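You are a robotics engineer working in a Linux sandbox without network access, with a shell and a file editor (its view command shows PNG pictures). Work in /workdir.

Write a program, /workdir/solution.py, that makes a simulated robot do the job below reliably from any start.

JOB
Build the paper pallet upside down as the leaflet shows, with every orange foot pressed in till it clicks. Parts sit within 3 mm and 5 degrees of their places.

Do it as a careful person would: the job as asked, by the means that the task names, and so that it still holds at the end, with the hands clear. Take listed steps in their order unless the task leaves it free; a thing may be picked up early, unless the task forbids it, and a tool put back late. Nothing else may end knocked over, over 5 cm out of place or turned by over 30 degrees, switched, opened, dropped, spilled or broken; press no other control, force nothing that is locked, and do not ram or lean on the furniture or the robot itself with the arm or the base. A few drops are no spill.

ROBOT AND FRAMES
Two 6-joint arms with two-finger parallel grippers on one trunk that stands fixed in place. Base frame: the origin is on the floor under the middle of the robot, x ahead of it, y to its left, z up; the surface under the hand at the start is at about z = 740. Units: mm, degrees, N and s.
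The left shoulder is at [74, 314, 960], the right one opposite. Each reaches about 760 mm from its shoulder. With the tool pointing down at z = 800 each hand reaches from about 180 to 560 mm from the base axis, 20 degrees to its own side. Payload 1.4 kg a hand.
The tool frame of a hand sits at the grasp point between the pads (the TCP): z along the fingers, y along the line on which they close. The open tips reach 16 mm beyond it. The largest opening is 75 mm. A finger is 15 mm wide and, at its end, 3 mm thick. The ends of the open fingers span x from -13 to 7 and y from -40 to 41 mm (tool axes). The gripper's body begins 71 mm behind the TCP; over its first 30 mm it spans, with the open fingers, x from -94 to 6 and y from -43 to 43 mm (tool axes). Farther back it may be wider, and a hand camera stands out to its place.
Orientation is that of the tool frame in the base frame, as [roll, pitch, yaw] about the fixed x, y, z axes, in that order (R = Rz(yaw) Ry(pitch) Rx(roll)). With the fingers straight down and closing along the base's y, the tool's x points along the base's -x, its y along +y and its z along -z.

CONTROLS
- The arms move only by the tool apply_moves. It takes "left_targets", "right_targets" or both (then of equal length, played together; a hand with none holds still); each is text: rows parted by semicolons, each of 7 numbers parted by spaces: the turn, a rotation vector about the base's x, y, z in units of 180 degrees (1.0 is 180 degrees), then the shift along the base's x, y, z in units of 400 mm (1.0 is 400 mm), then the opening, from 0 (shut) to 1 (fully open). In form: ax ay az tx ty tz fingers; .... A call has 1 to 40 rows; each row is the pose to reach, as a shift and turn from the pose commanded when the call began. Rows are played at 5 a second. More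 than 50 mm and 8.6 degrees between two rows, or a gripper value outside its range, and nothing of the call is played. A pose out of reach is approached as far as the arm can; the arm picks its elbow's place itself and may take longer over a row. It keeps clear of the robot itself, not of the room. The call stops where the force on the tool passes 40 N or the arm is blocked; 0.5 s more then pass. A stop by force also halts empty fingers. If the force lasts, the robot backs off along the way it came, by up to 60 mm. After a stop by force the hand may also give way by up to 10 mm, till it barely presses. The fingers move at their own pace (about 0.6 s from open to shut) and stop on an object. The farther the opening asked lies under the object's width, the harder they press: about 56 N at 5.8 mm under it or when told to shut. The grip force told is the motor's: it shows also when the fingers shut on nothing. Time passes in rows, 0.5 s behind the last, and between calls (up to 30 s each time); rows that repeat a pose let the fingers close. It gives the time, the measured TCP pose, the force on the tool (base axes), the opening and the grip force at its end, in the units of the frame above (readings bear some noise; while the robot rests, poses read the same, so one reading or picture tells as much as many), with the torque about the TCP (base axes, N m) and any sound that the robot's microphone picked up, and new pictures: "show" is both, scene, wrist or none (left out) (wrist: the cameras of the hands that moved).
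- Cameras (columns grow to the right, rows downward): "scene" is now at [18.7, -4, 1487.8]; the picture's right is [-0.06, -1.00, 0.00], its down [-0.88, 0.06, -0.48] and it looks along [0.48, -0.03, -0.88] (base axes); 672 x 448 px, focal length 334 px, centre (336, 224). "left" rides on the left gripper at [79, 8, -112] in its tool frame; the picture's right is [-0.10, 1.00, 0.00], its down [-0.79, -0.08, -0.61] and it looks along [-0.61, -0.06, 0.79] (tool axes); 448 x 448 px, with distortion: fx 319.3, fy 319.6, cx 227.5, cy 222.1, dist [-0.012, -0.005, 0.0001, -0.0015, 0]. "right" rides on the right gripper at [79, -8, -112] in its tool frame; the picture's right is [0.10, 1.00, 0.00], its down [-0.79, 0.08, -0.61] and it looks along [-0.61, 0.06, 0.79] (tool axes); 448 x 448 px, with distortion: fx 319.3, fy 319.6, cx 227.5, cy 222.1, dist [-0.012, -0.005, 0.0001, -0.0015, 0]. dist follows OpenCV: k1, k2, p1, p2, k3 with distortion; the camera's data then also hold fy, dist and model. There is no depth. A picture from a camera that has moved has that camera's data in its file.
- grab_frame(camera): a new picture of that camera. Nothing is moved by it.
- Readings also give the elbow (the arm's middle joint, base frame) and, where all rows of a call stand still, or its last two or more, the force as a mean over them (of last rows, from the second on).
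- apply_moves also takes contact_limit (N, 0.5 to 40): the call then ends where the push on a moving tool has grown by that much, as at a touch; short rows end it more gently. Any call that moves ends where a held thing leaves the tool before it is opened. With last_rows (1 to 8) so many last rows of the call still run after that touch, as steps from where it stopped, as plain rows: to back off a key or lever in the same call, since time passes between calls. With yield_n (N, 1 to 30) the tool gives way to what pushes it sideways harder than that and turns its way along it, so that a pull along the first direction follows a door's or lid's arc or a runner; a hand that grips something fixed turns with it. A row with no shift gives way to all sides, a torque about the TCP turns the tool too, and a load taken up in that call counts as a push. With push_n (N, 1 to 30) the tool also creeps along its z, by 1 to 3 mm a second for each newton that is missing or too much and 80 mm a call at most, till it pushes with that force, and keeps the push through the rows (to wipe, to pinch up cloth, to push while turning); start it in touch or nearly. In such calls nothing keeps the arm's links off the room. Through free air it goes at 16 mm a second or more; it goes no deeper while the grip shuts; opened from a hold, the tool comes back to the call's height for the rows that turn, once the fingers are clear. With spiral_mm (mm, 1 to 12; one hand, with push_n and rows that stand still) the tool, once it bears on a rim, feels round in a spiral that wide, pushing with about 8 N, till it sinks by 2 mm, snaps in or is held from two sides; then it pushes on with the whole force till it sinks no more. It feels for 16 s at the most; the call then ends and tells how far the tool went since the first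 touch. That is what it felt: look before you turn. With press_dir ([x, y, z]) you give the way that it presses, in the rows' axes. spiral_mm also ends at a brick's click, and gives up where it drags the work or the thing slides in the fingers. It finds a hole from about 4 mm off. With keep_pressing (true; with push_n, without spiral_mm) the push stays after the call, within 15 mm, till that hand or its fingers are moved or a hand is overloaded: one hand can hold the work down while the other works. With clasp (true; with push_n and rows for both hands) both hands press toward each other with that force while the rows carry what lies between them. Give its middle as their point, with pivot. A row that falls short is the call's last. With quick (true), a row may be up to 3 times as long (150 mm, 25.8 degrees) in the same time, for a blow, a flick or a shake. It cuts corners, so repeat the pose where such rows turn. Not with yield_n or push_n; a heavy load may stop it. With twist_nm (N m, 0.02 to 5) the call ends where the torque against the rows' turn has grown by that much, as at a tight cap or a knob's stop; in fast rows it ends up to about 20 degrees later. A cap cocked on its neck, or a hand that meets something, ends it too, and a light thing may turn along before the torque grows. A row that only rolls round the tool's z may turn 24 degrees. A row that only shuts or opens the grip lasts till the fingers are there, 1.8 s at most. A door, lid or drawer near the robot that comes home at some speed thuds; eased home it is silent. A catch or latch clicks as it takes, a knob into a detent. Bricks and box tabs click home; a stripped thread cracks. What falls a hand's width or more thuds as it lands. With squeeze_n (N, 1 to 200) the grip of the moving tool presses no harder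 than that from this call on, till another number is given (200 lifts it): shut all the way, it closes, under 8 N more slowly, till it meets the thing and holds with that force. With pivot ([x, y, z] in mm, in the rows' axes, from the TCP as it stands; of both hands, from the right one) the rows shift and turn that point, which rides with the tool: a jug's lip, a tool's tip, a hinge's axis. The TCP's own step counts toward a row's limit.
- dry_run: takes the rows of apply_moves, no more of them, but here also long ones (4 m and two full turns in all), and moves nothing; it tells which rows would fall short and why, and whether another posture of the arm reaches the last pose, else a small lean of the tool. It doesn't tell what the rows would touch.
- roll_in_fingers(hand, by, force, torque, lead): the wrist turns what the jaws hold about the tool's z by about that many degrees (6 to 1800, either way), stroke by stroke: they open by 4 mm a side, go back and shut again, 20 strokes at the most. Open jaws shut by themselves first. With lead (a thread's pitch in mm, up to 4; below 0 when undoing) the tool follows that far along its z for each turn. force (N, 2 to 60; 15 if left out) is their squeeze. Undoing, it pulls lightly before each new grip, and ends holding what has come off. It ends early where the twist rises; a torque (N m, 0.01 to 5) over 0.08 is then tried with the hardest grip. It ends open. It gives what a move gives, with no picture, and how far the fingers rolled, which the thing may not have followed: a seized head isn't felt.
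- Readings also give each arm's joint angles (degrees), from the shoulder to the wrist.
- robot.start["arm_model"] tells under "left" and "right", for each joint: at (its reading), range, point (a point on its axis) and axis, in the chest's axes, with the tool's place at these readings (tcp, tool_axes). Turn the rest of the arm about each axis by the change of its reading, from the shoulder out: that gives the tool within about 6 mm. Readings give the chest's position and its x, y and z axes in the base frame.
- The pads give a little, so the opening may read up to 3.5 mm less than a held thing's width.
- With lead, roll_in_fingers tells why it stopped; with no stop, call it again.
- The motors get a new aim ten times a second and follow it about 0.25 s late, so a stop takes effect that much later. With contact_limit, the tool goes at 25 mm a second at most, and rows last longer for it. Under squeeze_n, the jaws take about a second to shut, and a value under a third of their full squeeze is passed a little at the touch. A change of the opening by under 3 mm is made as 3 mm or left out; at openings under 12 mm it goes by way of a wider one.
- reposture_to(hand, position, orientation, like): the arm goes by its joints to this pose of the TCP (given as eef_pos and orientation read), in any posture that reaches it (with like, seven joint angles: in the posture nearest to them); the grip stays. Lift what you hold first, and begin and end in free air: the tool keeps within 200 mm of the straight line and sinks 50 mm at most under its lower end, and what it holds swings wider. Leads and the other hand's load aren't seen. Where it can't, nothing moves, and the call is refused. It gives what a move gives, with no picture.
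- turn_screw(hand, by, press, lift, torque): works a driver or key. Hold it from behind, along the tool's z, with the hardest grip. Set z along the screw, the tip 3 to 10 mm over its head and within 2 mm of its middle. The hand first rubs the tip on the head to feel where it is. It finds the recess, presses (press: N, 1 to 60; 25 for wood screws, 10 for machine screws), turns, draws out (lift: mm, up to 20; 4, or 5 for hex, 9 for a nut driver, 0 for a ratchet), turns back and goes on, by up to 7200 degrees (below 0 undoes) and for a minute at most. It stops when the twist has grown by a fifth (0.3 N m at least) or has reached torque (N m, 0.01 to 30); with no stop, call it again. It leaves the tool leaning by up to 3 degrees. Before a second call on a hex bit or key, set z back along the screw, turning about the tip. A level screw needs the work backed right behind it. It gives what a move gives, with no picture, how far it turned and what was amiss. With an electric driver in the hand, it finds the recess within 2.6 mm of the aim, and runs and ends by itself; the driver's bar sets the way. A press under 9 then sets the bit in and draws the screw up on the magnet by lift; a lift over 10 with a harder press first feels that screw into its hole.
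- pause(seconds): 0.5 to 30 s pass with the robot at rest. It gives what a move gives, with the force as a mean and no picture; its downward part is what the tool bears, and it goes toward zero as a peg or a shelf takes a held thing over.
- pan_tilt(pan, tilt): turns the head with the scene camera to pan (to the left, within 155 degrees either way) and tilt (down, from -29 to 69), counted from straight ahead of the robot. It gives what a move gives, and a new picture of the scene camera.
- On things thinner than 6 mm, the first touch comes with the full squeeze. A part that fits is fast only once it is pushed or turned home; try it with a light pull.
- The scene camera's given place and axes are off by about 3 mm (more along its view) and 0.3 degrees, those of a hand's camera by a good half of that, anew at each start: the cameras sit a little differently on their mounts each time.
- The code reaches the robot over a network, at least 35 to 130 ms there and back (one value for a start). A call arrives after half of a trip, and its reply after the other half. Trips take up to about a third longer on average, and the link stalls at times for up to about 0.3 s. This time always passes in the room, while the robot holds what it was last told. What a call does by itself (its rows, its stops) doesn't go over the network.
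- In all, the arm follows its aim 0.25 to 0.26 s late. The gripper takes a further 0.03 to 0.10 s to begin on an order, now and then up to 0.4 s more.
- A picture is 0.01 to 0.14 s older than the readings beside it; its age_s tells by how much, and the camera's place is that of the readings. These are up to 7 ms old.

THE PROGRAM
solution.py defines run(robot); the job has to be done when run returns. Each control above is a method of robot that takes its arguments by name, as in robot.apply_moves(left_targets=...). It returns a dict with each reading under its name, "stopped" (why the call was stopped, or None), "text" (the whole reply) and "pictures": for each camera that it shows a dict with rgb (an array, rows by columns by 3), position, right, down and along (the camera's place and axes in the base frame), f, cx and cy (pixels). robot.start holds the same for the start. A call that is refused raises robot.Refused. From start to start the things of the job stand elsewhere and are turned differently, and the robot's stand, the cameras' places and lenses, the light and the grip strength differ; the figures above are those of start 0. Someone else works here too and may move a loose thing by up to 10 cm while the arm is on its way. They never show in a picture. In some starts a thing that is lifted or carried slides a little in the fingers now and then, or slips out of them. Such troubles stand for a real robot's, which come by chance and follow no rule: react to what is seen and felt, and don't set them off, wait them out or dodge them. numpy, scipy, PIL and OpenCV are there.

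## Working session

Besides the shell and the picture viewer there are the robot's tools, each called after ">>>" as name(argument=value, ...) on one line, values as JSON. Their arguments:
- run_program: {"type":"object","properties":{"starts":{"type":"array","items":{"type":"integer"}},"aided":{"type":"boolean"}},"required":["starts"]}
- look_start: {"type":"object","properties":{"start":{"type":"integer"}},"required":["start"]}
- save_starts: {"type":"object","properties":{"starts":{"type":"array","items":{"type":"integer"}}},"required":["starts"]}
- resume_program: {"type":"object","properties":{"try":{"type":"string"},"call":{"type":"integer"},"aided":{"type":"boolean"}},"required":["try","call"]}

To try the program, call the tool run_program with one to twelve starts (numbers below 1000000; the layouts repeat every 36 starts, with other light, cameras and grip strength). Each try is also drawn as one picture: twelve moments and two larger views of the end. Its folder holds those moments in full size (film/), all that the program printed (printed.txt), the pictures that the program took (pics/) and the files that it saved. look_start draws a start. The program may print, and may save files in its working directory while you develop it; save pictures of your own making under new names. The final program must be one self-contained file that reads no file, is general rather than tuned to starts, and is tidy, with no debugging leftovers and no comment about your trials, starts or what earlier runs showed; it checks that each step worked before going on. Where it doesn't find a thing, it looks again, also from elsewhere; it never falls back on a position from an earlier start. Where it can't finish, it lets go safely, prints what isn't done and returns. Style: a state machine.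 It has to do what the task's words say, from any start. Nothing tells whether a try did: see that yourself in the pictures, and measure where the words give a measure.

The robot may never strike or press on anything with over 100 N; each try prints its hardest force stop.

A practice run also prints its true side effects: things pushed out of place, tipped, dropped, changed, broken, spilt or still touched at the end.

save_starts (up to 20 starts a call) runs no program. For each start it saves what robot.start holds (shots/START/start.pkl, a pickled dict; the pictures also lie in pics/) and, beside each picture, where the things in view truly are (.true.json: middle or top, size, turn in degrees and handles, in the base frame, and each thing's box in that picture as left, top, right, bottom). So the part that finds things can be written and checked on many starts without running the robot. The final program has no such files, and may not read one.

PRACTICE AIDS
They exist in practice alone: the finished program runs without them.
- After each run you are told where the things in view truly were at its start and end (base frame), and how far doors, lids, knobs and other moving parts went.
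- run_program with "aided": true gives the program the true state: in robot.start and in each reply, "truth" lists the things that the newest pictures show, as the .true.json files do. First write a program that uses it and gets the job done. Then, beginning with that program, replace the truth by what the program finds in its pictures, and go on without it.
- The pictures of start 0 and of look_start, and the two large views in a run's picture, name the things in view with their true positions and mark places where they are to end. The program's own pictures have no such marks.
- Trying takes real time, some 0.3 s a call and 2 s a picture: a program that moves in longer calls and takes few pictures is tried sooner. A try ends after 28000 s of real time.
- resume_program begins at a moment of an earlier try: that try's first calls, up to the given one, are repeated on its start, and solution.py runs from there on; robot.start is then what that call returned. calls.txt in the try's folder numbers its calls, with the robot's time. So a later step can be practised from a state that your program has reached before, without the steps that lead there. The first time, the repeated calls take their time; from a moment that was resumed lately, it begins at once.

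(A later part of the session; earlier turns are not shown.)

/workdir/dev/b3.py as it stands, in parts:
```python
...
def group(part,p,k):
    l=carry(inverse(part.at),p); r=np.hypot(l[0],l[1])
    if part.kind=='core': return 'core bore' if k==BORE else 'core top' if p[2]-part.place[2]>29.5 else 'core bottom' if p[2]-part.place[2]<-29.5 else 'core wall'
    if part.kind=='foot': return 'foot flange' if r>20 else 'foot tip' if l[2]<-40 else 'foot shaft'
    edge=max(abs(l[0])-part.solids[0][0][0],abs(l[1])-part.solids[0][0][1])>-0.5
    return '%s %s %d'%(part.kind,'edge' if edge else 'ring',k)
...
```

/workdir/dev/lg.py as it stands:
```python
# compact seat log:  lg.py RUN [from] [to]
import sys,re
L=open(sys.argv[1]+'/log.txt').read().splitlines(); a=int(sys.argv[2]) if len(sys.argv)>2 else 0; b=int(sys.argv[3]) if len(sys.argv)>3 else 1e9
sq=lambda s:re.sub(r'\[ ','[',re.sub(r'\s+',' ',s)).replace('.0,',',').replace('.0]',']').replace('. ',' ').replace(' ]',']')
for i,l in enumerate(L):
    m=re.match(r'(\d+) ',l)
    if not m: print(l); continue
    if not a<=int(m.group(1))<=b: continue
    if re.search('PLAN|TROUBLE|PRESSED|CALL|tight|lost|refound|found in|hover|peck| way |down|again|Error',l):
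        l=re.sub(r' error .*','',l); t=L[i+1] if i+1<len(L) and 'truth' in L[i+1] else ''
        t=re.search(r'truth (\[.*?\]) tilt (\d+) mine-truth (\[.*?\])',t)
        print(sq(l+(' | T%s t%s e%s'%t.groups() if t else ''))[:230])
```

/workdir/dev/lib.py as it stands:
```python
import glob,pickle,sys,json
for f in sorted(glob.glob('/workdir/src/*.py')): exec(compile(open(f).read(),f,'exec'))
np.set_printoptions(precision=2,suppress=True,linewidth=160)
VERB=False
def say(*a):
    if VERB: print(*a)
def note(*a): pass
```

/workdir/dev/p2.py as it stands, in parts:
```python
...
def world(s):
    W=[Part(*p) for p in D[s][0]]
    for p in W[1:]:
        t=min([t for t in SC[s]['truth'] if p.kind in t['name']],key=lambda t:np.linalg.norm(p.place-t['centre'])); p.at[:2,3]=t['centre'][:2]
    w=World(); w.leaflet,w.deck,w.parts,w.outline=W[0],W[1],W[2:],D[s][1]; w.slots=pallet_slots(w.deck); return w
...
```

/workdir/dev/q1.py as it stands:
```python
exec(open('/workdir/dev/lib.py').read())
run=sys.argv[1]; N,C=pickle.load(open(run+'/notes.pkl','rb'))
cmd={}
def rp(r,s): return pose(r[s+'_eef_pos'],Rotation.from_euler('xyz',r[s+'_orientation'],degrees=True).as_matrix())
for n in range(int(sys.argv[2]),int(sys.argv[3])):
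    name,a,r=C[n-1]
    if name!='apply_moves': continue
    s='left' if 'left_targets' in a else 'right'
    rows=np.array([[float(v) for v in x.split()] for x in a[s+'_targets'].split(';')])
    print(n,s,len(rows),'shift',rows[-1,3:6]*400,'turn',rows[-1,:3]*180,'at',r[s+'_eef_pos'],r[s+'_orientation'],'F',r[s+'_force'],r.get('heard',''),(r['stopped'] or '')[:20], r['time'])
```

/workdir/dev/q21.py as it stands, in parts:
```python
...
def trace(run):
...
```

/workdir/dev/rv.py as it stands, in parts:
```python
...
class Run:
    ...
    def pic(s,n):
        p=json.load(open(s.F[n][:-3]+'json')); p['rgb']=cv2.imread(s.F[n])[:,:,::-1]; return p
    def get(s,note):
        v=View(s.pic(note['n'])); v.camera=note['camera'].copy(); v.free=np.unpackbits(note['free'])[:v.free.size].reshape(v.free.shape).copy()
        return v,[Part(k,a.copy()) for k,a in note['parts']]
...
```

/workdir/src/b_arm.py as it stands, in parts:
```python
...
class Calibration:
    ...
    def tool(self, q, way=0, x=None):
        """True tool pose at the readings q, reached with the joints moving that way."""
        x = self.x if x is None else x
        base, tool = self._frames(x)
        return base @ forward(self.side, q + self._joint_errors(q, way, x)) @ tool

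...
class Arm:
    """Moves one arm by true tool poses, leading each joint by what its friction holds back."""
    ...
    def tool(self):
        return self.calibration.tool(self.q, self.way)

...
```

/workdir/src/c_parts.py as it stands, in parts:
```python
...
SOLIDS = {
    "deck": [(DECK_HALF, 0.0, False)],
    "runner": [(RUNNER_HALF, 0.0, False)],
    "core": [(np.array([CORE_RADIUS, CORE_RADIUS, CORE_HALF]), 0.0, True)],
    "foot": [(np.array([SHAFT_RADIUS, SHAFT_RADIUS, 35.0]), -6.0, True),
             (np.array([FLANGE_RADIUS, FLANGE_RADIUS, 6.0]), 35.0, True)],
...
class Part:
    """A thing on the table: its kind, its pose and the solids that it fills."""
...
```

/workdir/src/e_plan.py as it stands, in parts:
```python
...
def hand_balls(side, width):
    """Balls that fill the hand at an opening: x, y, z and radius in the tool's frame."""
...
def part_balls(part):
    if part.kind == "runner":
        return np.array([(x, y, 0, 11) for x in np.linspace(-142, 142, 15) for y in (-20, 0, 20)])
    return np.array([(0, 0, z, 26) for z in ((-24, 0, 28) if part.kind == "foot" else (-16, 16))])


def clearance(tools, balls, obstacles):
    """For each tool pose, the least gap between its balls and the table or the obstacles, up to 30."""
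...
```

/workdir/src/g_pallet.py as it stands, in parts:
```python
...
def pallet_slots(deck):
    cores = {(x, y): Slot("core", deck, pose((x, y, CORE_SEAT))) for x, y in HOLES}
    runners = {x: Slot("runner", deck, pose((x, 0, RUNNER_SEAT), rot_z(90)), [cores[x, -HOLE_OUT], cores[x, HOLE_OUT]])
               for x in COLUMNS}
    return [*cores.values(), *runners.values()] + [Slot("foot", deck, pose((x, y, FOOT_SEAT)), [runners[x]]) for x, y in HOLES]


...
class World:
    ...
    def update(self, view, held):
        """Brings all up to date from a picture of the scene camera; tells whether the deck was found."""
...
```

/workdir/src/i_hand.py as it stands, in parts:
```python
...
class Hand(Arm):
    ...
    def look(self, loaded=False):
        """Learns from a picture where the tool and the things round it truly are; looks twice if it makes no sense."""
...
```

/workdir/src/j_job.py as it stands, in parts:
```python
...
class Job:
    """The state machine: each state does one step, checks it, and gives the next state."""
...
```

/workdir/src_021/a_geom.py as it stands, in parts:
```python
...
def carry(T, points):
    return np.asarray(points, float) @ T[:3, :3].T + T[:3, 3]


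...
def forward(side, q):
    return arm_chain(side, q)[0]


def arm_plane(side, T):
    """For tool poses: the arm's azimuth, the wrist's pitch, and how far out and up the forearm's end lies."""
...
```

```bash
cd /workdir && grep -n -E "^(499|50[0-4]|52[3-7]) " runs/024_start16/log.txt | cut -c1-220; python - <<'EOF'
exec(open('/workdir/dev/rv.py').read())
r=Run('runs/024_start16')
for n in (499,500,501,502,503,523,524,525,526):
    name,a,x=r.C[n-1]
    print(n,name,x.get('time'),x.get('right_joint angles'),x.get('right_eef_pos'),x.get('right_force'))
    if n in r.F:
        p=r.pic(n); print('   pic',p['position'],p.get('age_s'))
ims=[cv2.imread(r.F[n]) for n in (500,502,524,526)]
cv2.imwrite('dev/a.png',np.hstack(ims))
EOF
grep -c IMPLAUS runs/024_*/log.txt
```

```text
762:500    look IMPLAUSIBLE d1/17 c0/2 [-0.1  0.  -0.1 -0.   0.   0. ]
763:502    look d17/17 f7/7 f36/36 r27/30 c2/2 [-4.2 -4.9 -3.8 -0.   1.2 -0.3]
764:503    CALL apply_moves {} {'heard': 'snap'}
765:504    CALL apply_moves {} {'stopped': 'stopped in row 2 (right hand): the force on the tool passed its limit at 40 N (the readings are from after the stop); the commanded pose is now the measured one'}
766:504 TROUBLE the right arm stopped: stopped in row 2 (right hand): the force on the tool passed its limit at 40 N (the readings are from after the stop); the commanded pose is now the measured one
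767:504 == recover
801:524    look IMPLAUSIBLE d0/18 c0/2 [-0. -0.  0. -0.  0. -0.]
802:526    look d19/19 f11/11 f28/29 r10/16 r31/39 c2/3 [-11.7  -3.2 -13.5  -0.9   3.3   0.3]
803:527    CALL apply_moves {} {'stopped': 'stopped in row 4 (right hand): the force on the tool passed its limit at 40 N (the readings are from after the stop); the commanded pose is now the measured one'}
804:527 TROUBLE the right arm stopped: stopped in row 4 (right hand): the force on the tool passed its limit at 40 N (the readings are from after the stop); the commanded pose is now the measured one
805:527 == recover
499 apply_moves 921.6 [15.9, 59.8, 0.0, 33.6, 56.7, 88.6, 2.5] [613.9, -135.8, 908.3] [-7.9, -2.6, -2.1]
500 grab_frame None None None None
   pic [495.3, -177.1, 965.9] 0.043
501 pause 922.9 [15.9, 59.6, 0.0, 32.9, 56.9, 88.6, 2.5] [615.6, -134.9, 913.1] [-7.9, -2.7, -0.9]
502 grab_frame None None None None
   pic [496.4, -176.8, 969.5] 0.018
503 apply_moves 924.7 [17.4, 63.7, 0.0, 30.8, 54.7, 88.7, 3.0] [622.4, -118.0, 889.0] [-29.5, -9.6, -2.4]
523 apply_moves 960.5 [16.6, 61.3, 0.0, 31.6, 58.6, 88.2, 2.8] [608.8, -128.4, 902.0] [-8.1, -2.2, -1.3]
524 grab_frame None None None None
   pic [491.7, -171.7, 962.2] 0.015
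525 pause 961.7 [16.6, 61.4, 0.0, 31.5, 59.3, 88.2, 2.8] [606.4, -129.2, 900.9] [-8.3, -1.9, -1.0]
526 grab_frame None None None None
   pic [490.7, -172.0, 963.1] 0.043
runs/024_start10/log.txt:0
runs/024_start11/log.txt:0
runs/024_start13/log.txt:1
runs/024_start16/log.txt:6
runs/024_start17/log.txt:0
runs/024_start19/log.txt:0
runs/024_start20/log.txt:5
runs/024_start21/log.txt:1
runs/024_start22/log.txt:0
runs/024_start3/log.txt:14
runs/024_start5/log.txt:2
runs/024_start7/log.txt:0
```

View /workdir/dev/a.png

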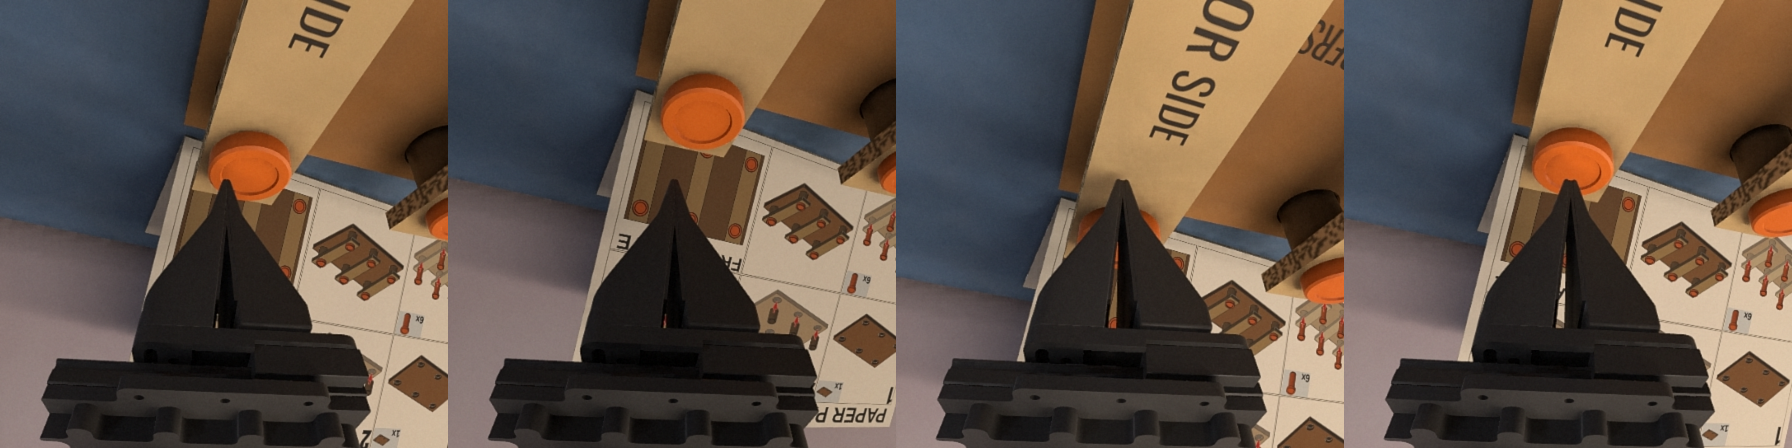

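```bash
cd /workdir && cat > dev/q23.py <<'EOF'
exec(open('/workdir/dev/lib.py').read())
import re
rows=[]
for run in sys.argv[1:]:
    N,C=pickle.load(open(run+'/notes.pkl','rb'))
    for l in open(run+'/log.txt'):
        m=re.match(r'(\d+)    look( IMPLAUSIBLE)? .*\[(.*)\]',l)
        if not m: continue
        n=int(m.group(1)); s=C[n-1][1]['camera']; k=n-1
        while s+'_joint angles' not in C[k][2]: k-=1
        q=np.delete(C[k][2][s+'_joint angles'],2); d=np.array(m.group(3).split(),float)
        if n>20: rows.append((int(run.split('start')[1]),n,q[2],bool(m.group(2)),np.linalg.norm(d[:3])))
        if m.group(2): print(run[-7:],n,s,q,l.split('IMPLAUSIBLE')[1].split('[')[0].strip()[:50])
R=np.array(rows)
for lo,hi in zip([20,28,31,34,37,40,45,50,60,80],[28,31,34,37,40,45,50,60,80,180]):
    m=(R[:,2]>=lo)&(R[:,2]<hi); print(lo,hi,m.sum(),'implausible',R[m,3].sum(),'corr',np.percentile(R[m,4],[50,90,100]))
EOF
python dev/q23.py runs/024_*
```

```text
start13 453 left [ 20.7  16.6 141.6 -38.9  40.8 -24.3] f10/10 f5/6 r3/3 r29/38
start16 165 right [-19.1  25.8 118.3 -13.4  78.9  -6.9] 
start16 167 right [-19.1  25.8 118.3 -13.2  78.9  -6.9] 
start16 169 right [ 57.4  64.4  33.3  43.9 121.   45.1] d0/6
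start16 171 right [ 57.4  64.4  34.1  43.6 121.   45.1] d7/7 c10/11
start16 500 right [15.9 59.8 33.6 56.7 88.6  2.5] d1/17 c0/2
start16 524 right [16.6 61.3 31.6 58.6 88.2  2.8] d0/18 c0/2
start20 34 left [ 48.9  16.8 130.7  29.8  89.8  80.8] d7/25 c13/16
start20 36 left [ 48.9  16.8 130.7  29.8  89.9  80.9] d8/26 c13/16
start20 344 left [ 23.   29.7 125.3 -41.4  28.4 -21. ] r38/47
start20 346 left [ 23.   29.7 125.3 -41.5  28.3 -21. ] r14/21 r32/48
start20 348 left [ 22.7  39.1 127.  -56.3  28.8 -21.6] d6/7 c0/1
start21 200 left [ 20.8  27.7 119.1 -14.3  63.9 -16.9] d13/43 f20/30 c30/33
_start3 181 left [ 11.   57.7  60.9  14.7  92.2 -60.7] 
_start3 183 left [ 11.   57.7  60.9  14.7  92.2 -60.8] 
_start3 193 left [ 5.  57.2 57.4 18.6 88.  25.3] 
_start3 195 left [ 5.  57.3 57.4 18.6 88.  25.3] 
_start3 200 left [ -6.4  65.3  47.7  24.1  38.4 -45.3] 
_start3 202 left [ -6.4  65.4  47.7  24.1  38.4 -45.3] 
_start3 207 left [ 11.3  54.3  68.2  10.9  92.7 -90.3] 
_start3 209 left [ 11.3  54.3  68.2  10.9  92.7 -90.3] 
_start3 232 left [ 4.8 60.2 68.9 -8.  88.4 86. ] 
_start3 234 left [ 4.8 60.2 68.9 -8.  88.4 86. ] 
_start3 239 left [ 4.9 60.9 64.6 -3.8 88.5 56. ] 
_start3 241 left [ 4.9 60.9 64.5 -3.8 88.5 56. ] 
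_start3 246 left [  4.6  59.   73.7 -17.6  88.6  56.1] 
_start3 248 left [  4.6  59.   73.7 -17.6  88.6  56.1] 
_start5 256 left [ 31.3  30.8 138.  -51.2  43.2 -20.7] d32/33 c17/17 c12/12
_start5 258 left [ 31.3  30.9 138.  -51.2  43.2 -20.6] d32/33 c17/17 c12/12
20 28 24 implausible 0.0 corr [0.88 1.99 2.2 ]
28 31 12 implausible 0.0 corr [0.93 1.5  2.26]
31 34 10 implausible 3.0 corr [ 1.08  8.56 18.15]
34 37 15 implausible 1.0 corr [1.81 3.62 4.79]
37 40 11 implausible 0.0 corr [2.68 4.5  5.44]
40 45 26 implausible 0.0 corr [1.3  3.46 6.37]
45 50 40 implausible 2.0 corr [1.34 2.83 3.26]
50 60 132 implausible 2.0 corr [0.86 2.65 7.95]
60 80 327 implausible 10.0 corr [0.79 2.22 6.3 ]
80 180 1525 implausible 11.0 corr [0.59 1.53 8.62]
```

```bash
cd /workdir && cat > dev/q24.py <<'EOF'
__name__='x'
exec(open('/workdir/dev/q21.py').read())
for run in sys.argv[1:]:
    ST=pickle.load(open(run+'/states.pkl','rb')); keys=sorted(ST); out=[]; dirty={}
    log=open(run+'/log.txt').read()
    for n,s,Q,q,r in trace(run):
        if q[2]<38 or Q[-1,2]<36:
            k=min([k for k in keys if k>=n] or [keys[-1]]); h=[h for h in pickle.loads(ST[k])[1].hands if h.side==s][0]
            T=h.calibration.tool(q); _,_,o,u=arm_plane(s,T); _,_,o2,u2=arm_plane(s,forward(s,q))
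            out.append('%d%s q%.0f/%.0f read%.1f true%.1f off%.1f%s%s'%(n,s[0],q[2],Q[-1,2],516.2-np.hypot(o2,u2),516.2-np.hypot(o,u),h.calibration.x[2],' STOP' if r['stopped'] else '',' IMP' if '\n%d    look IMP'%(n+1) in log else ''))
    print(run[-7:],'; '.join(out[:22]))
EOF
python dev/q24.py runs/024_*
```

```text
start10 113l q34/35 read8.1 true-4.6 off-0.9; 134l q32/29 read6.1 true-11.1 off-0.9; 136l q24/23 read1.9 true-15.1 off-0.9; 137l q30/23 read5.3 true-12.0 off-0.9 STOP; 138l q31/26 read5.8 true-10.9 off-0.9 STOP; 139l q30/24 read5.5 true-11.0 off-0.9 STOP; 140l q30/24 read5.4 true-10.8 off-0.9 STOP; 141l q31/23 read5.9 true-10.1 off-0.9 STOP; 142l q32/24 read6.6 true-9.1 off-0.9 STOP; 143l q28/24 read4.1 true-10.8 off-0.9; 150l q22/29 read1.4 true-15.9 off-0.9; 151l q38/42 read11.1 true-6.5 off-0.9; 152l q37/39 read10.6 true-7.0 off-0.9; 153l q37/39 read10.6 true-7.0 off-0.9; 154l q33/34 read7.0 true-9.9 off-0.9; 156l q29/60 read4.8 true-11.8 off-0.9 STOP; 157l q31/25 read5.6 true-10.9 off-0.9 STOP; 158l q31/24 read5.8 true-10.2 off-0.9 STOP; 159l q31/24 read5.9 true-9.6 off-0.9 STOP; 160l q30/24 read5.1 true-10.0 off-0.9 STOP; 161l q31/24 read5.9 true-8.9 off-0.9; 162l q32/113 read6.8 true-8.0 off-0.9 STOP
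start11 134l q37/40 read10.5 true-3.4 off-0.0; 140l q36/35 read10.1 true-4.2 off-0.0; 142l q35/35 read8.9 true-5.5 off-0.0; 155r q38/40 read11.4 true11.2 off-0.8; 578r q40/34 read13.5 true9.8 off-0.1
start13 25l q35/33 read8.6 true16.0 off-0.3; 26l q34/33 read7.9 true15.4 off-0.3; 27l q20/23 read0.7 true8.0 off-0.3; 152l q36/33 read9.3 true16.6 off-0.5; 154l q37/39 read10.9 true18.0 off-0.5; 156l q36/36 read9.4 true16.5 off-0.5; 158l q29/28 read4.6 true12.1 off-0.5; 160l q29/28 read4.7 true12.2 off-0.5; 173r q31/28 read6.1 true8.2 off0.2; 179r q37/37 read10.2 true12.1 off0.2; 185r q32/32 read6.8 true8.6 off0.2; 189r q30/30 read4.9 true6.7 off0.2; 191r q29/30 read4.8 true6.5 off0.2; 192r q23/23 read1.5 true3.6 off0.2; 567r q28/29 read3.8 true0.8 off0.4; 569r q23/23 read1.6 true-1.4 off0.4; 570r q25/26 read2.5 true-0.6 off0.4; 571r q22/23 read1.1 true-1.9 off0.4; 572r q23/24 read1.8 true-1.3 off0.4; 573r q28/29 read4.1 true1.0 off0.4; 574r q26/32 read2.9 true-0.2 off0.4; 575r q26/33 read3.1 true0.1 off0.4
start16 143l q37/39 read10.7 true1.9 off0.3; 168r q33/34 read7.4 true-7.7 off-0.3 IMP; 435l q22/23 read1.4 true-6.1 off0.1; 437l q21/24 read1.1 true-7.1 off0.1; 439l q26/24 read2.7 true-5.3 off0.1; 441l q26/24 read2.8 true-5.2 off0.1; 443l q30/29 read4.9 true-2.8 off0.1; 445l q22/24 read1.5 true-6.4 off0.1; 447l q35/38 read9.0 true1.2 off0.1; 478l q30/27 read5.2 true-6.1 off0.2; 479l q34/34 read8.1 true-3.2 off0.2; 480l q33/30 read7.1 true-4.2 off0.2; 481l q30/26 read5.1 true-6.2 off0.2; 482l q33/33 read7.5 true-3.8 off0.2; 483l q35/36 read9.1 true-2.2 off0.2; 484l q37/37 read10.4 true-1.0 off0.2; 485l q37/38 read10.4 true-1.0 off0.2; 486l q37/38 read10.3 true-1.1 off0.2; 487l q37/33 read10.2 true-1.1 off0.2; 488l q35/36 read9.1 true-1.6 off0.2; 499r q34/35 read7.7 true-12.8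 off-0.7 IMP; 503r q31/25 read5.7 true-15.2 off-0.7
start17 
start19 95l q38/39 read11.1 true14.7 off-0.1; 136r q37/36 read10.2 true2.8 off0.4; 137r q30/29 read5.1 true-2.2 off0.4; 409l q36/34 read9.6 true10.0 off-0.1; 411l q37/35 read10.2 true10.6 off-0.1; 412l q36/35 read9.2 true9.6 off-0.1; 413l q28/28 read4.1 true4.2 off-0.1; 447l q34/35 read8.4 true8.6 off-0.0; 449l q32/31 read6.1 true6.5 off-0.0; 456l q36/36 read9.4 true9.5 off-0.0
start20 136r q37/35 read10.6 true11.0 off-0.1
start21 128l q34/34 read8.4 true17.5 off-0.7; 130l q35/35 read8.6 true17.2 off-0.7; 132l q35/35 read8.6 true16.9 off-0.7; 134l q28/28 read4.1 true13.8 off-0.7; 136l q33/31 read6.9 true15.3 off-0.7; 138l q29/29 read4.3 true12.7 off-0.7; 140l q26/28 read3.1 true12.8 off-0.7; 142l q30/30 read5.1 true13.7 off-0.7; 144l q27/26 read3.2 true11.8 off-0.7; 146l q27/27 read3.5 true13.2 off-0.7; 148l q32/31 read6.6 true15.0 off-0.7; 150l q30/30 read5.2 true13.5 off-0.7; 152l q29/29 read4.5 true14.0 off-0.7; 154l q25/24 read2.3 true10.8 off-0.7; 156l q28/24 read3.7 true12.1 off-0.7; 158l q25/24 read2.5 true11.0 off-0.7; 160l q27/24 read3.2 true11.6 off-0.7; 162l q27/24 read3.2 true11.6 off-0.7; 164l q27/24 read3.6 true12.0 off-0.7; 166l q25/24 read2.6 true11.1 off-0.7; 168l q24/24 read2.1 true10.6 off-0.7; 170l q21/23 read0.9 true10.6 off-0.7
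start22 310l q36/34 read10.1 true15.2 off-0.4
_start3 151l q38/36 read11.0 true11.2 off-0.8
_start5 103r q38/36 read11.0 true8.3 off-0.2; 105r q35/35 read9.0 true6.1 off-0.2; 108r q36/36 read10.0 true7.0 off-0.2; 111r q27/27 read3.4 true0.8 off-0.2; 136r q34/32 read8.1 true5.5 off0.0
_start7 
```

```bash
cd /workdir && grep -E "PRESSED|snap|TROUBLE" runs/024_start22/log.txt | cut -c1-150; grep -n -A26 "== press" runs/024_start22/log.txt | grep -E "force|approach|again" | cut -c1-80 | awk '{printf "%s | ", $0} END {print ""}' | sed 's/  */ /g' | cut -c1-5000
```

```text
43 TROUBLE a core is gone from before the fingers
88 TROUBLE a core does not go in
456    CALL apply_moves {} {'heard': 'snap'}
528    CALL apply_moves {} {'heard': 'snap'}
530 PRESSED [286.8 138.1 791. ] True ['snap', 'snap']
537    CALL apply_moves {} {'heard': 'snap'}
539 PRESSED [506.8 134.4 791. ] True ['snap', 'snap', 'snap']
554 PRESSED [284.2 -21.9 791. ] False ['snap', 'snap', 'snap']
563    CALL apply_moves {} {'heard': 'snap'}
565 PRESSED [504.2 -25.6 791. ] True ['snap', 'snap', 'snap', 'snap']
572    CALL apply_moves {} {'heard': 'snap'}
574 PRESSED [ 281.5 -181.9  791. ] True ['snap', 'snap', 'snap', 'snap', 'snap']
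581    CALL apply_moves {} {'heard': 'snap'}
583 PRESSED [ 501.5 -185.5  791. ] True ['snap', 'snap', 'snap', 'snap', 'snap', 'snap']
595 PRESSED [284.2 -21.9 791. ] False ['snap', 'snap', 'snap', 'snap', 'snap', 'snap']
606 PRESSED [284.2 -21.9 791. ] False ['snap', 'snap', 'snap', 'snap', 'snap', 'snap']
616 PRESSED [284.2 -21.9 791. ] False ['snap', 'snap', 'snap', 'snap', 'snap', 'snap']
843-525 approach [0.6 0.1 0. ] | 844-527 force 12 [-0.8 0. 15.7] | 846-528 force 16 [-0.6 0.2 19.5] | 850-534 approach [-1.2 0.9 -1. ] | 851-536 force 12 [ 1.7 -1.3 14.6] | 853-537 force 16 [-2.9 1.6 18.4] | 857-544 approach [-1.1 -0.8 -1.1] | 858-546 force 12 [-0.4 -1.1 14.1] | 859-547 force 16 [ 0.2 -0.3 18.3] | 860-548 force 20 [ 1.2 0.3 23.3] | 861-549 force 24 [-0.2 -0.1 25.2] | 862-550 force 28 [-0.1 0.2 27.4] | 863-551 force 32 [-1. -0.1 31.7] | 864-552 force 36 [-0.5 -0.5 36.4] | 868-558 approach [0.1 0.2 4.4] | 869-560 again [ 0.6 0.3 -2.7] | 870-562 force 12 [ 2.6 1.8 16.4] | 872-563 force 16 [ 0.3 0. 18.3] | 876-569 approach [ 0.9 -0.3 -0.4] | 877-571 force 12 [ 0.4 0.8 17. ] | 879-572 force 16 [-0.1 -0.4 20.1] | 883-578 approach [ 0.2 -0.1 -0.6] | 884-580 force 12 [ 0.6 0. 14.1] | 886-581 force 16 [ 1. 0.1 19.8] | 890-587 approach [ 1.2 -0.9 -0.2] | 891-589 force 12 [ 0.9 2.2 17.5] | 892-590 force 18 [-0.6 0.1 21.3] | 893-591 force 24 [-0.9 2. 27.4] | 894-592 force 30 [ 0.7 0.5 30.6] | 895-593 force 36 [ 0.6 2.6 36.4] | 899-599 approach [0.7 0.3 1.1] | 900-601 force 12 [-0.4 0.6 15.7] | 901-602 force 20 [-0.5 0.9 23.1] | 902-603 force 28 [-1.1 1.8 29.9] | 903-604 force 36 [ 1.1 2.3 37.5] | 907-610 approach [-0.7 -1.6 -0.2] | 908-612 force 12 [ 0.7 1.5 18.2] | 909-613 force 22 [ 1.2 0.5 25.4] | 910-614 force 32 [-0.8 0.3 32.6] | 
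```

```bash
cd /workdir && python dev/lg.py runs/024_start17 | grep -E "TROUBLE|PLAN|CALL" | sed -n 1,24p; python dev/lg.py runs/024_start3 | grep -E "TROUBLE|PLAN|CALL|lost|found in" | cut -c1-150 | head -50
```

```text
28 PLAN core left [309.3 310.2 770] -> [289.4 172.9 780] slot a16 l0 s0 k0 0.0
49 PLAN core left [300 536.2 770] -> [448.8 158.7 780] slot a16 l0 s0 k0 0.1
70 PLAN core left [393.9 296.1 770] -> [269.6 -46.1 780] slot a16 l0 s0 k0 0.1
93 PLAN core left [472.9 337.9 770] -> [429.2 -60.2 780] slot a16 l-16 s0 k0 0.2
114 PLAN core left [524.1 413.3 770] -> [607.3 144.3 780] slot a16 l-24 s0 k0 0.4
135 PLAN core left [224.7 296.2 770] -> [358.7 55.8 790] a16 l8 s0 k0 1.1
137 TROUBLE a core is not where it was
140 PLAN core right [269.4 322.3 770] -> [588.2 -74.5 780] slot a16 l-48 s0 k0 1.2
161 PLAN runner right [475.9 -327 748] -> [440 -300 748.] a0 l-15 s0 k0 1.9
177 PLAN runner right [479.2 -502.2 748] -> [440 -450 748.] a0 l-15 s0 k0 1.9
193 PLAN runner right [471.3 -165.7 748] -> [370 -530 748.] a0 l-15 s0 k0 2.3
209 PLAN runner right [434.9 -300.3 748] -> [440 -300 748.] a0 l-15 s0 k0 1.9
225 PLAN runner right [435.3 -447.7 748] -> [482 -436 748.] a0 l-15 s0 k0 2.0
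241 PLAN runner right [363.3 -530.1 748] -> [398 -520 748.] a0 l-15 s0 k0 2.1
257 PLAN runner right [436.5 -300.9 748] -> [440 -206 748.] a0 l-15 s0 k0 1.9
273 PLAN runner right [480 -432.3 748] -> [454 -342 748.] a0 l-15 s0 k0 1.9
289 PLAN runner right [396.6 -517.3 748] -> [440 -478 748.] a0 l-15 s0 k0 1.9
305 PLAN runner right [437.8 -209.2 748] -> [440 -206 748.] a0 l-15 s0 k0 1.9
321 PLAN runner right [449.4 -340.2 748] -> [454 -342 748.] a0 l-15 s0 k0 1.9
337 PLAN runner right [437.7 -476 748] -> [440 -478 748.] a0 l-15 s0 k0 1.9
353 PLAN runner right [438.4 -206.9 748] -> [440 -206 748.] a0 l-15 s0 k0 1.9
369 PLAN runner right [451.7 -341 748] -> [454 -342 748.] a0 l-15 s0 k0 1.9
385 PLAN runner right [436.9 -476.5 748] -> [440 -478 748.] a0 l-15 s0 k0 1.9
401 PLAN runner right [439 -206.9 748] -> [440 -206 748.] a0 l-15 s0 k0 1.9
18 PLAN core left [318.5 395.9 770] -> [348.1 294.8 780] slot a16 l0 s0 k0 0.1
39 PLAN core left [322.4 526.9 770] -> [337 135.2 780] slot a16 l0 s0 k0 0.1
58 PLAN core left [431.9 433.7 770] -> [324.8 -25.5 780] slot a16 l-8 s0 k0 0.1
79 PLAN core left [413.2 671.7 770] -> [567.8 277.5 780] slot a16 l-16 s0 k0 0.3
100 PLAN core left [531.3 553.3 770] -> [555.8 119.3 780] slot a16 l-24 s0 k0 0.4
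121 PLAN core left [574.6 676.5 770] -> [544 -40.6 780] slot a16 l-40 s0 k0 0.9
144 PLAN runner left [470.5 -142.9 748] -> [457.6 286.2 812] slot a-30 l-36 s0 k0 2.8
169 lost core [544 -39.1 780] seated [51.6] [3.7]
169 PLAN core left [720.3 207.2 770] -> [544 -40 780.] slot a21 l-56 s7 k0 3.3
171 TROUBLE a core is not where it was
174 PLAN core left [712 222.4 762] -> [664.4 228.1 762] a0 l0 s0 k0 1.5
176 TROUBLE a core is not where it was
179 PLAN core left [712.1 222.1 762] -> [664.4 227.8 762] a0 l0 s0 k0 1.9
183 TROUBLE a core is not where it was
186 PLAN core left [711.9 221.6 762] -> [666.5 237.1 762] a0 l0 s0 k0 2.0
188 TROUBLE a core is not where it was
191 PLAN core left [712.1 222.6 762] -> [675.7 234.9 762] a0 l0 s0 k0 2.0
195 TROUBLE a core is not where it was
198 PLAN core left [720.1 207 770] -> [544 -40 780.] slot a21 l-62 s7 k0 3.6
202 TROUBLE a core is not where it was
205 PLAN core left [712.2 222.8 762] -> [664.6 228.4 762] a0 l0 s0 k0 1.9
209 TROUBLE a core is not where it was
212 PLAN core left [720 206.9 770] -> [544 -40 780.] slot a21 l-56 s7 k0 4.2
214 TROUBLE a core is not where it was
217 PLAN core left [712.1 222 762] -> [412 422 762.] a-16 l90 s19 k0 6.5
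227 TROUBLE the fingers missed a core
230 lost core [713.2 217.4 761.9] [42.3] [3.]
230 PLAN core left [771.3 229.6 762] -> [737.1 276 762] a0 l0 s0 k0 4.5
234 TROUBLE a core is not where it was
237 PLAN core left [771 229.2 762] -> [742.5 267.9 762] a0 l0 s0 k0 4.5
241 TROUBLE a core is not where it was
244 PLAN core left [770.9 229.2 762] -> [742.5 267.8 762] a0 l0 s0 k0 4.9
248 TROUBLE a core is not where it was
```

```bash
cd /workdir && sed -n '/^144 /,/^172 /p' runs/024_start3/log.txt | grep -v "fit " | cut -c1-200 | sed 's/  */ /g'; python - <<'EOF'
exec(open('/workdir/dev/rv.py').read())
r=Run('runs/024_start3')
sc=[n for n in r.F if r.C[n-1][1].get('camera')=='scene']; print(sc)
a=[cv2.imread(r.F[n])[40:330,130:470] for n in (144,169)]
cv2.imwrite('dev/a.png',cv2.resize(np.hstack(a),None,fx=2.4,fy=2.4,interpolation=cv2.INTER_CUBIC))
for n in (144,169): print([(t['centre'],t['tilt']) for t in r.C[n-1][2]['truth'] if 'core' in t['name']])
EOF
```

```text
144 deck 0.9208904702939478 1.0
144 world [443.0, 128.0, 750.0] -94.0 [ 3. -1.4] missing [0, 0, 0] bad []
144 == plan
144 PLAN runner left [ 470.5 -142.9 748. ] -> [457.6 286.2 812. ] slot a-30 l-36 s0 k0 2.8
144 == sight
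146 look d20/20 r76/76 r111/111 r111/115 c13/15 [-1.4 -2.4 1.7 -0.2 -0. -0.3]
146 == take
146 found [-0.3 0.1 0. 0. 0. 0. ] gap 4.3
148 look d14/14 r47/49 r122/124 r50/53 c2/2 [ 1.5 1.3 -0.3 0. 0.1 0.2]
149 approach [-0.3 -0.4 -2.2]
150 gripped 56.2
152 look d8/13 r83/84 r55/61 c20/22 [ 0.1 -0.2 0.4 -0. -0. -0. ]
152 == seat
154 look d10/11 f45/47 f11/14 f45/47 c53/60 [-1.1 0. -1.3 0. 0.2 0. ]
154 way [-0.1 -1. -0. ] [ 0. -1. -0.]
156 look d8/8 f46/47 f13/13 f48/50 c8/9 c27/29 [-0.5 0.3 -0.2 -0.2 0.1 0.1]
156 hover 0 miss [ 0.9 2. 2.5 -0.6 -0.1 0.2] error [ 1.3 1.9 2.2 -0.3 -0.1 0.2] [0. 1.2 1.8]
156 truth [453.0, 288.0, 828.0] tilt 7 mine-truth [ 3.1 -0.1 -0.5] my tilt 7.4 deck [443.0, 128.0] -94.0
158 look d7/7 f46/47 f11/11 f48/50 c19/20 [-0.1 -0.2 -0. -0. 0. -0. ]
158 hover 1 miss [-0.9 -0.6 -0.5 -0.2 -0.1 -0.2] error [ 0.1 1.1 1.5 -0.1 -0.1 0.1] [0. 0.4 1.8]
158 truth [451.0, 285.0, 825.0] tilt 7 mine-truth [ 3.2 0.2 -0.5] my tilt 7.8 deck [443.0, 128.0] -94.0
160 look d9/9 f40/41 f43/46 c28/29 [-0.1 0.2 0.3 -0. 0.1 -0.1]
160 peck 1 [ 3.7 1.7 5.7 1.4 -0.3 -0.1] [5.3 6. ] [-0.5 -0.7 4.4]
160 truth [459.0, 289.0, 818.0] tilt 0 mine-truth [-0.1 0.9 -0.3] my tilt 1.5 deck [443.0, 128.0] -94.0
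162 look d8/8 f42/43 f10/10 f43/45 c6/10 c28/29 [-0.5 -0.1 -0.3 -0.1 0.1 0. ]
162 hover 2 miss [-0.3 -0.5 -1.3 0.3 0.2 0. ] error [-0.7 1.2 0.4 -0. 0.1 0.3] [0.3 1. 2. ]
162 truth [456.0, 285.0, 824.0] tilt 7 mine-truth [-0.1 0.2 -0.3] my tilt 8.3 deck [443.0, 128.0] -94.0
164 look d9/9 f34/35 f38/40 c9/14 c25/28 [-0.1 -0.1 -0.1 0. 0.1 -0.1]
164 peck 2 [-0.2 0.1 0.3 0.9 0. 0.2] [0.6 0.1] [-2.6 -1.1 4.6]
164 truth [456.0, 288.0, 812.0] tilt 1 mine-truth [-1.1 0.3 0.3] my tilt 0.9 deck [443.0, 128.0] -94.0
166 == check
167 look d18/18 f15/16 f51/57 r111/111 c56/61 [-0.9 0.1 -0.9 0. 0.2 -0. ]
167 truth [455.0, 288.0, 812.0] tilt 0 mine-truth [ 1.8 0.7 -0.2] my tilt 0.3 deck [443.0, 128.0] -94.0
167 == survey
169 deck 2.2973828606255466 1.0
169 lost core [544. -39.1 780. ] seated [51.6] [3.7]
169 found core [720.3 207.2 770. ] [0. 0. 1.] 0.63
169 world [443.0, 128.0, 750.0] -94.0 [ 3. -0.4] missing [0, 0, 0] bad [('core', [720.0, 207.0, 770.0], ([564.0, 280.0, 780.0], 0))]
169 == plan
169 PLAN core left [720.3 207.2 770. ] -> [544. -40. 780.] slot a21 l-56 s7 k0 3.3
169 == sight
171 look [ 0. -0. 0. -0. 0. -0.]
171 refound 0.4933202979564665 (array([769., 205., 770.]), array([0., 0., 1.]))
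171 propped 0.6 False
171 TROUBLE a core is not where it was
171 == recover
172 == survey
[4, 39, 58, 79, 100, 121, 144, 169, 174, 179, 186, 191, 198, 205, 212, 217, 230, 237, 244, 250]
[([345.0, 295.0, 780.0], 0), ([334.0, 136.0, 780.0], 0), ([553.0, 120.0, 780.0], 0), ([564.0, 280.0, 780.0], 0), ([541.0, -39.0, 780.0], 0), ([322.0, -24.0, 780.0], 0)]
[([345.0, 295.0, 780.0], 0), ([334.0, 136.0, 780.0], 0), ([553.0, 120.0, 780.0], 0), ([564.0, 280.0, 780.0], 0), ([538.0, -9.0, 781.0], 90), ([322.0, -24.0, 780.0], 0)]
```

View /workdir/dev/a.png

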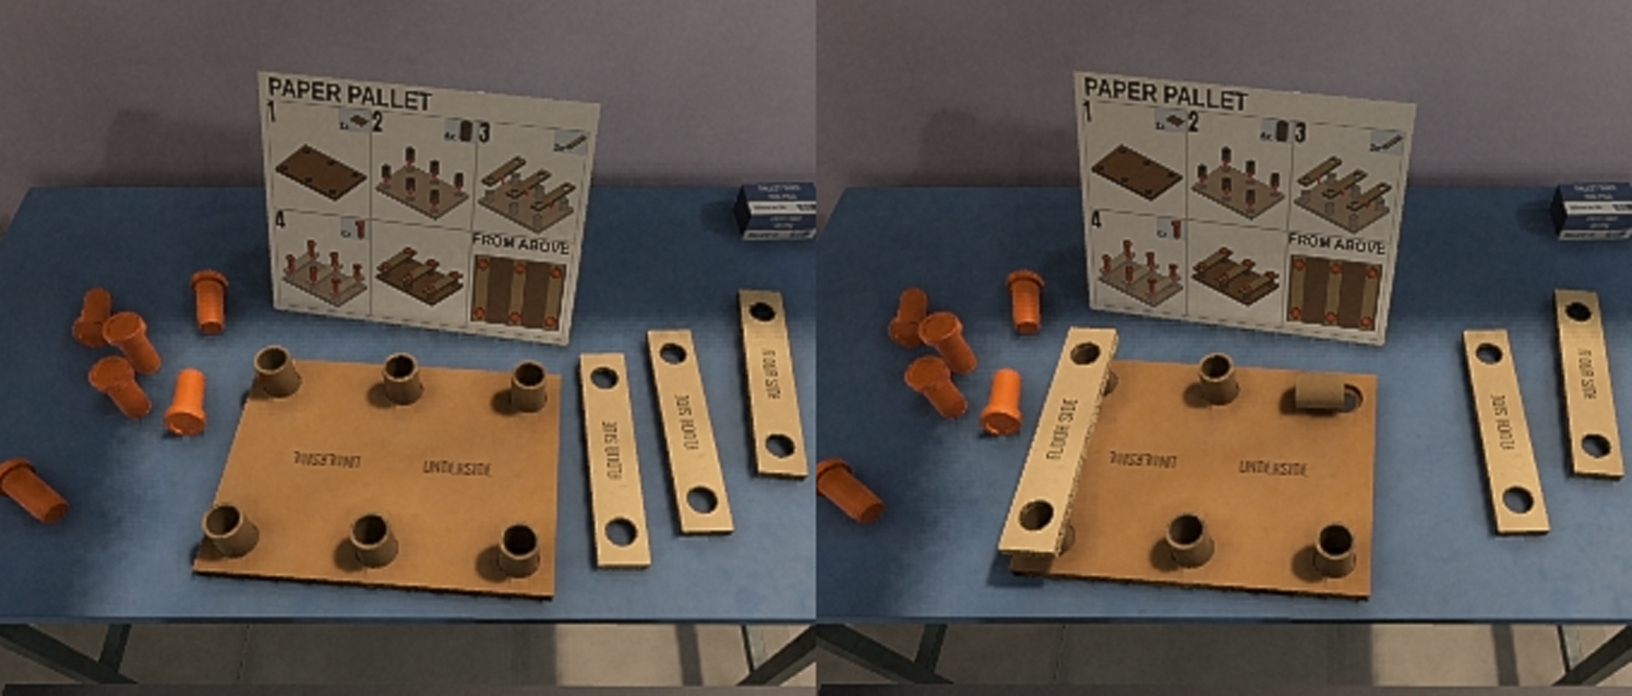

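```bash
cd /workdir && python - <<'EOF'
exec(open('/workdir/dev/rv.py').read())
r=Run('runs/024_start3')
for n in (146,148,152,154): print(n,[(t['centre'],t['tilt']) for t in r.C[n-1][2]['truth'] if 'core' in t['name']])
cv2.imwrite('dev/a.png',np.hstack([cv2.imread(r.F[n]) for n in (146,148,152)]))
EOF
python dev/q1.py runs/024_start3 145 154
```

```text
146 [([345.0, 295.0, 780.0], 0), ([334.0, 136.0, 780.0], 0), ([553.0, 120.0, 780.0], 0), ([564.0, 280.0, 780.0], 0), ([541.0, -39.0, 780.0], 0), ([322.0, -24.0, 780.0], 0)]
148 [([345.0, 295.0, 780.0], 0), ([334.0, 136.0, 780.0], 0), ([553.0, 120.0, 780.0], 0), ([564.0, 280.0, 780.0], 0), ([541.0, -39.0, 780.0], 0), ([322.0, -24.0, 780.0], 0)]
152 [([345.0, 295.0, 780.0], 0), ([334.0, 136.0, 780.0], 0), ([553.0, 120.0, 780.0], 0), ([564.0, 280.0, 780.0], 0), ([541.0, -39.0, 780.0], 0), ([322.0, -24.0, 780.0], 0)]
154 [([345.0, 295.0, 780.0], 0), ([334.0, 136.0, 780.0], 0), ([553.0, 120.0, 780.0], 0), ([564.0, 280.0, 780.0], 0), ([538.0, -9.0, 781.0], 90), ([322.0, -24.0, 780.0], 0)]
145 left 34 shift [ 321.77 -669.29 -181.18] turn [ 13.95 -35.55 -45.56] at [409.1, -145.9, 845.3] [179.5, 35.3, 176.6] F [-4.7, 7.4, -0.2]   290.2
147 left 6 shift [ 26.82   9.1  -52.8 ] turn [ 0.93 -0.19  0.35] at [433.1, -137.7, 794.2] [178.8, 35.5, 177.5] F [-5.0, 6.1, 1.2]   292.1
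149 left 6 shift [  7.12  -2.09 -27.9 ] turn [-0.06 -0.1  -0.36] at [441.1, -140.6, 768.6] [179.0, 36.0, 177.3] F [-5.0, 6.9, 0.4]   294.1
150 left 6 shift [0. 0. 0.] turn [0. 0. 0.] at [442.9, -141.1, 769.1] [179.0, 36.3, 177.0] F [-4.5, 6.2, 0.8]   296.8
151 left 7 shift [ 0.29 -0.34 97.81] turn [-1.14 -0.93 -0.1 ] at [442.2, -138.8, 834.6] [178.5, 35.9, 176.8] F [-1.3, 0.7, -2.4]   298.8
153 left 18 shift [-21.59 434.33  21.35] turn [ 1.87 -0.28 -4.98] at [423.6, 295.9, 878.4] [177.7, 36.2, 172.2] F [3.0, -1.0, 0.6]   303.2
```

View /workdir/dev/a.png

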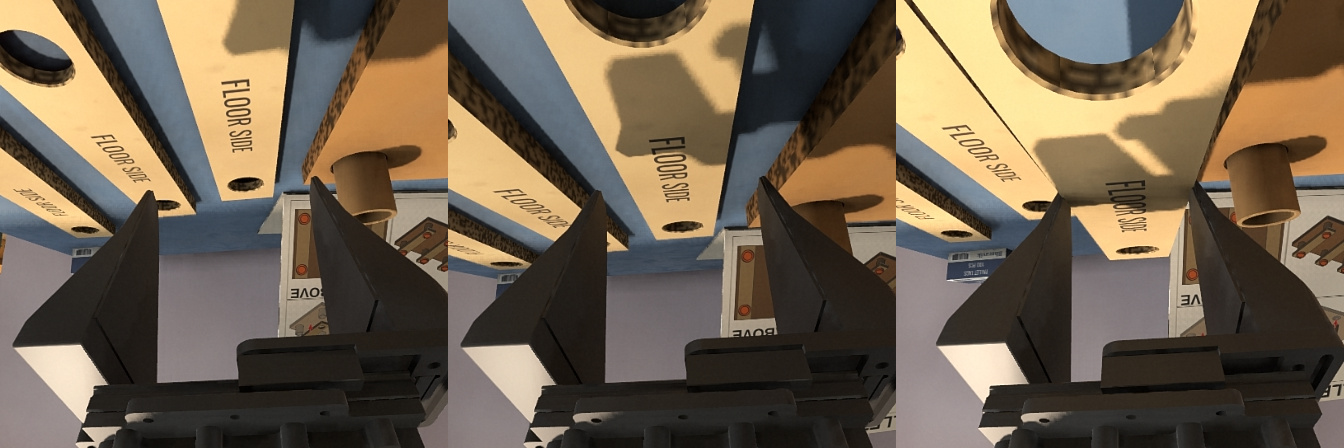

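```bash
cd /workdir && python - <<'EOF'
exec(open('/workdir/dev/rv.py').read())
r=Run('runs/024_start3')
a=r.C[152][1]['left_targets']
print(np.array([[float(v) for v in x.split()] for x in a.split(';')])[:,:6]*[180,180,180,400,400,400])
for n in (152,154):
    for nt in r.N:
        if nt['n']==n and nt['tag']=='part': print(n,nt['parts'][0][1][:3,3],nt['parts'][0][1][:3,0])
    print([(t['centre'],t['tilt']) for t in r.C[n-1][2]['truth'] if 'runner' in t['name']])
EOF
```

```text
[[  2.52   1.99   0.03  -3.56   5.82 -16.1 ]
 [  2.51   1.99   0.03  -3.51   5.76  -1.07]
 [  2.51   1.99   0.03  -3.51   5.76  -1.07]
 [  2.48   3.19  -0.1   23.6   40.42   8.6 ]
 [  2.32   4.12  -0.34  45.43  78.95  17.27]
 [  2.06   4.77  -0.67  61.45 120.4   24.71]
 [  1.75   5.12  -1.09  71.33 163.73  30.72]
 [  1.44   5.17  -1.56  74.9  207.89  35.13]
 [  1.17   4.93  -2.09  72.21 251.8   37.78]
 [  0.98   4.39  -2.65  63.48 294.44  38.55]
 [  0.92   3.58  -3.24  49.1  334.82  37.34]
 [  1.02   2.51  -3.83  29.65 372.07  34.09]
 [  1.33   1.22  -4.41   5.81 405.45  28.76]
 [  1.87  -0.28  -4.98 -21.59 434.33  21.35]
 [  1.87  -0.28  -4.98 -21.59 434.33  21.35]
 [  1.87  -0.28  -4.98 -21.59 434.33  21.35]
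 [  1.87  -0.28  -4.98 -21.59 434.33  21.35]
 [  1.87  -0.28  -4.98 -21.59 434.33  21.35]]
152 [ 467.91 -138.99  811.37] [ 1.    0.01 -0.01]
[([465.0, -138.0, 812.0], 1), ([508.0, -239.0, 748.0], 0), ([583.0, -360.0, 748.0], 0)]
154 [454.52 292.43 860.91] [ 1.   -0.06 -0.  ]
154 [457.07 292.27 860.81] [ 1.   -0.06 -0.  ]
[([450.0, 293.0, 860.0], 1), ([508.0, -239.0, 748.0], 0), ([583.0, -360.0, 748.0], 0)]
```

```bash
cd /workdir && cat > dev/rp.py <<'EOF'
# replay from a checkpoint with recorded replies:  job=load(run,n); play(job,until)
exec(open('/workdir/dev/rv.py').read())
import types; _m=sys.modules['sol']=types.ModuleType('sol'); vars(_m).update({k:v for k,v in globals().items() if isinstance(v,type)})
def logcall(*a): pass
def checkpoint(*a): pass
def compare(*a): pass
def compare_world(*a): pass
class Done(BaseException): pass
class Robot:
    class Refused(Exception): pass
    def __init__(s,r,n):
        s.r,s.n,s.until=r,n,n
        s.start=[c[2] for c in r.C[:n] if 'left_eef_pos' in c[2]][-1]
    def __getattr__(s,name):
        def call(**a):
            if s.n>=s.until: s.asked=(name,a); raise Done()
            c=s.r.C[s.n]; s.n+=1
            assert c[0]==name,(s.n,c[0],name)
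            x=dict(c[2]); x.setdefault('stopped',None)
            if name=='grab_frame': x['pictures']={a['camera']:s.r.pic(s.n)}
            return x
        return call
def _patch(old,new):
    for k,v in vars(new).items(): vars(old).setdefault(k,v)
def load(run,n=None):
    r=Run(run); ST=pickle.load(open(run+'/states.pkl','rb')); n=max(k for k in ST if n is None or k<=n)
    name,job=pickle.loads(ST[n]); robot=Robot(r,n); fresh=Job(robot)
    job.link.robot,job.link.reply,job.troubles,job.first=robot,robot.start,fresh.troubles,name
    for o,f in [(job,fresh),(job.world,fresh.world),(job.planner,fresh.planner)]+list(zip(job.hands,fresh.hands))+list(zip(job.world.slots,pallet_slots(job.world.deck)))+[(p,Part(p.kind,p.at)) for p in job.world.things if p.kind in SOLIDS]: _patch(o,f)
    return job
def play(job,until):
    job.link.robot.until=until; job.prepare=lambda: getattr(job,job.first)
    try: job.run()
    except Done: pass
EOF
cat > /tmp/a.py <<'EOF'
exec(open('/workdir/dev/rp.py').read())
job=load('runs/024_start3',144)
old=Arm.follow
def follow(self,path,**k):
    if job.link.robot.n==152:
        print('now',self.tool[:3,3]); print(np.array([self.calibration.tool(q)[:3,3] for q in path]))
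        load_=part_balls(self.held); balls=np.c_[carry(self.hold,load_[:,:3]),load_[:,3]]
        Q=np.linspace(path[-4],path[-3],24) if 0 else np.linspace(path[0],path[2],24)
        T=np.array([self.calibration.tool(q) for q in Q]); print(np.c_[T[:,:3,3],clearance(T,balls,self.obstacles),clearance(T,hand_balls('left',72),self.obstacles)][:12])
        print(self.q,self.way,self.aim,path)
    return old(self,path,**k)
Arm.follow=follow
play(job,152)
EOF
python /tmp/a.py
```

```text
now [ 439.49 -141.33  827.64]
[[ 439.49 -141.33  842.67]
 [ 439.49 -141.33  857.67]
 [ 439.49 -141.33  857.67]
 [ 427.69  288.38  874.99]
 [ 427.69  288.38  874.99]
 [ 427.69  288.38  874.99]]
[[ 439.49 -141.33  842.67   30.     30.  ]
 [ 439.51 -141.36  843.33   30.     30.  ]
 [ 439.53 -141.38  843.98   30.     30.  ]
 [ 439.54 -141.41  844.64   30.     30.  ]
 [ 439.56 -141.43  845.29   30.     30.  ]
 [ 439.57 -141.44  845.94   30.     30.  ]
 [ 439.58 -141.46  846.6    30.     30.  ]
 [ 439.59 -141.47  847.25   30.     30.  ]
 [ 439.6  -141.48  847.91   30.     30.  ]
 [ 439.6  -141.49  848.56   30.     30.  ]
 [ 439.61 -141.49  849.21   30.     30.  ]
 [ 439.61 -141.5   849.87   30.     30.  ]]
[ 53.95  66.61  37.56  52.41 118.06  45.26] [-1.   -1.   -1.    1.    0.72 -1.  ] [ 53.66  64.63  36.4   53.24 118.46  45.  ] [[ 54.04  66.9   33.73  55.97 118.    45.29]
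 [ 54.03  68.02  28.1   60.48 118.    45.28]
 [ 54.03  68.02  28.1   60.48 118.    45.28]
 [  0.99   4.65 129.51   9.8   87.71  -5.78]
 [  0.99   4.65 129.51   9.8   87.71  -5.78]
 [  0.99   4.65 129.51   9.8   87.71  -5.78]]
```

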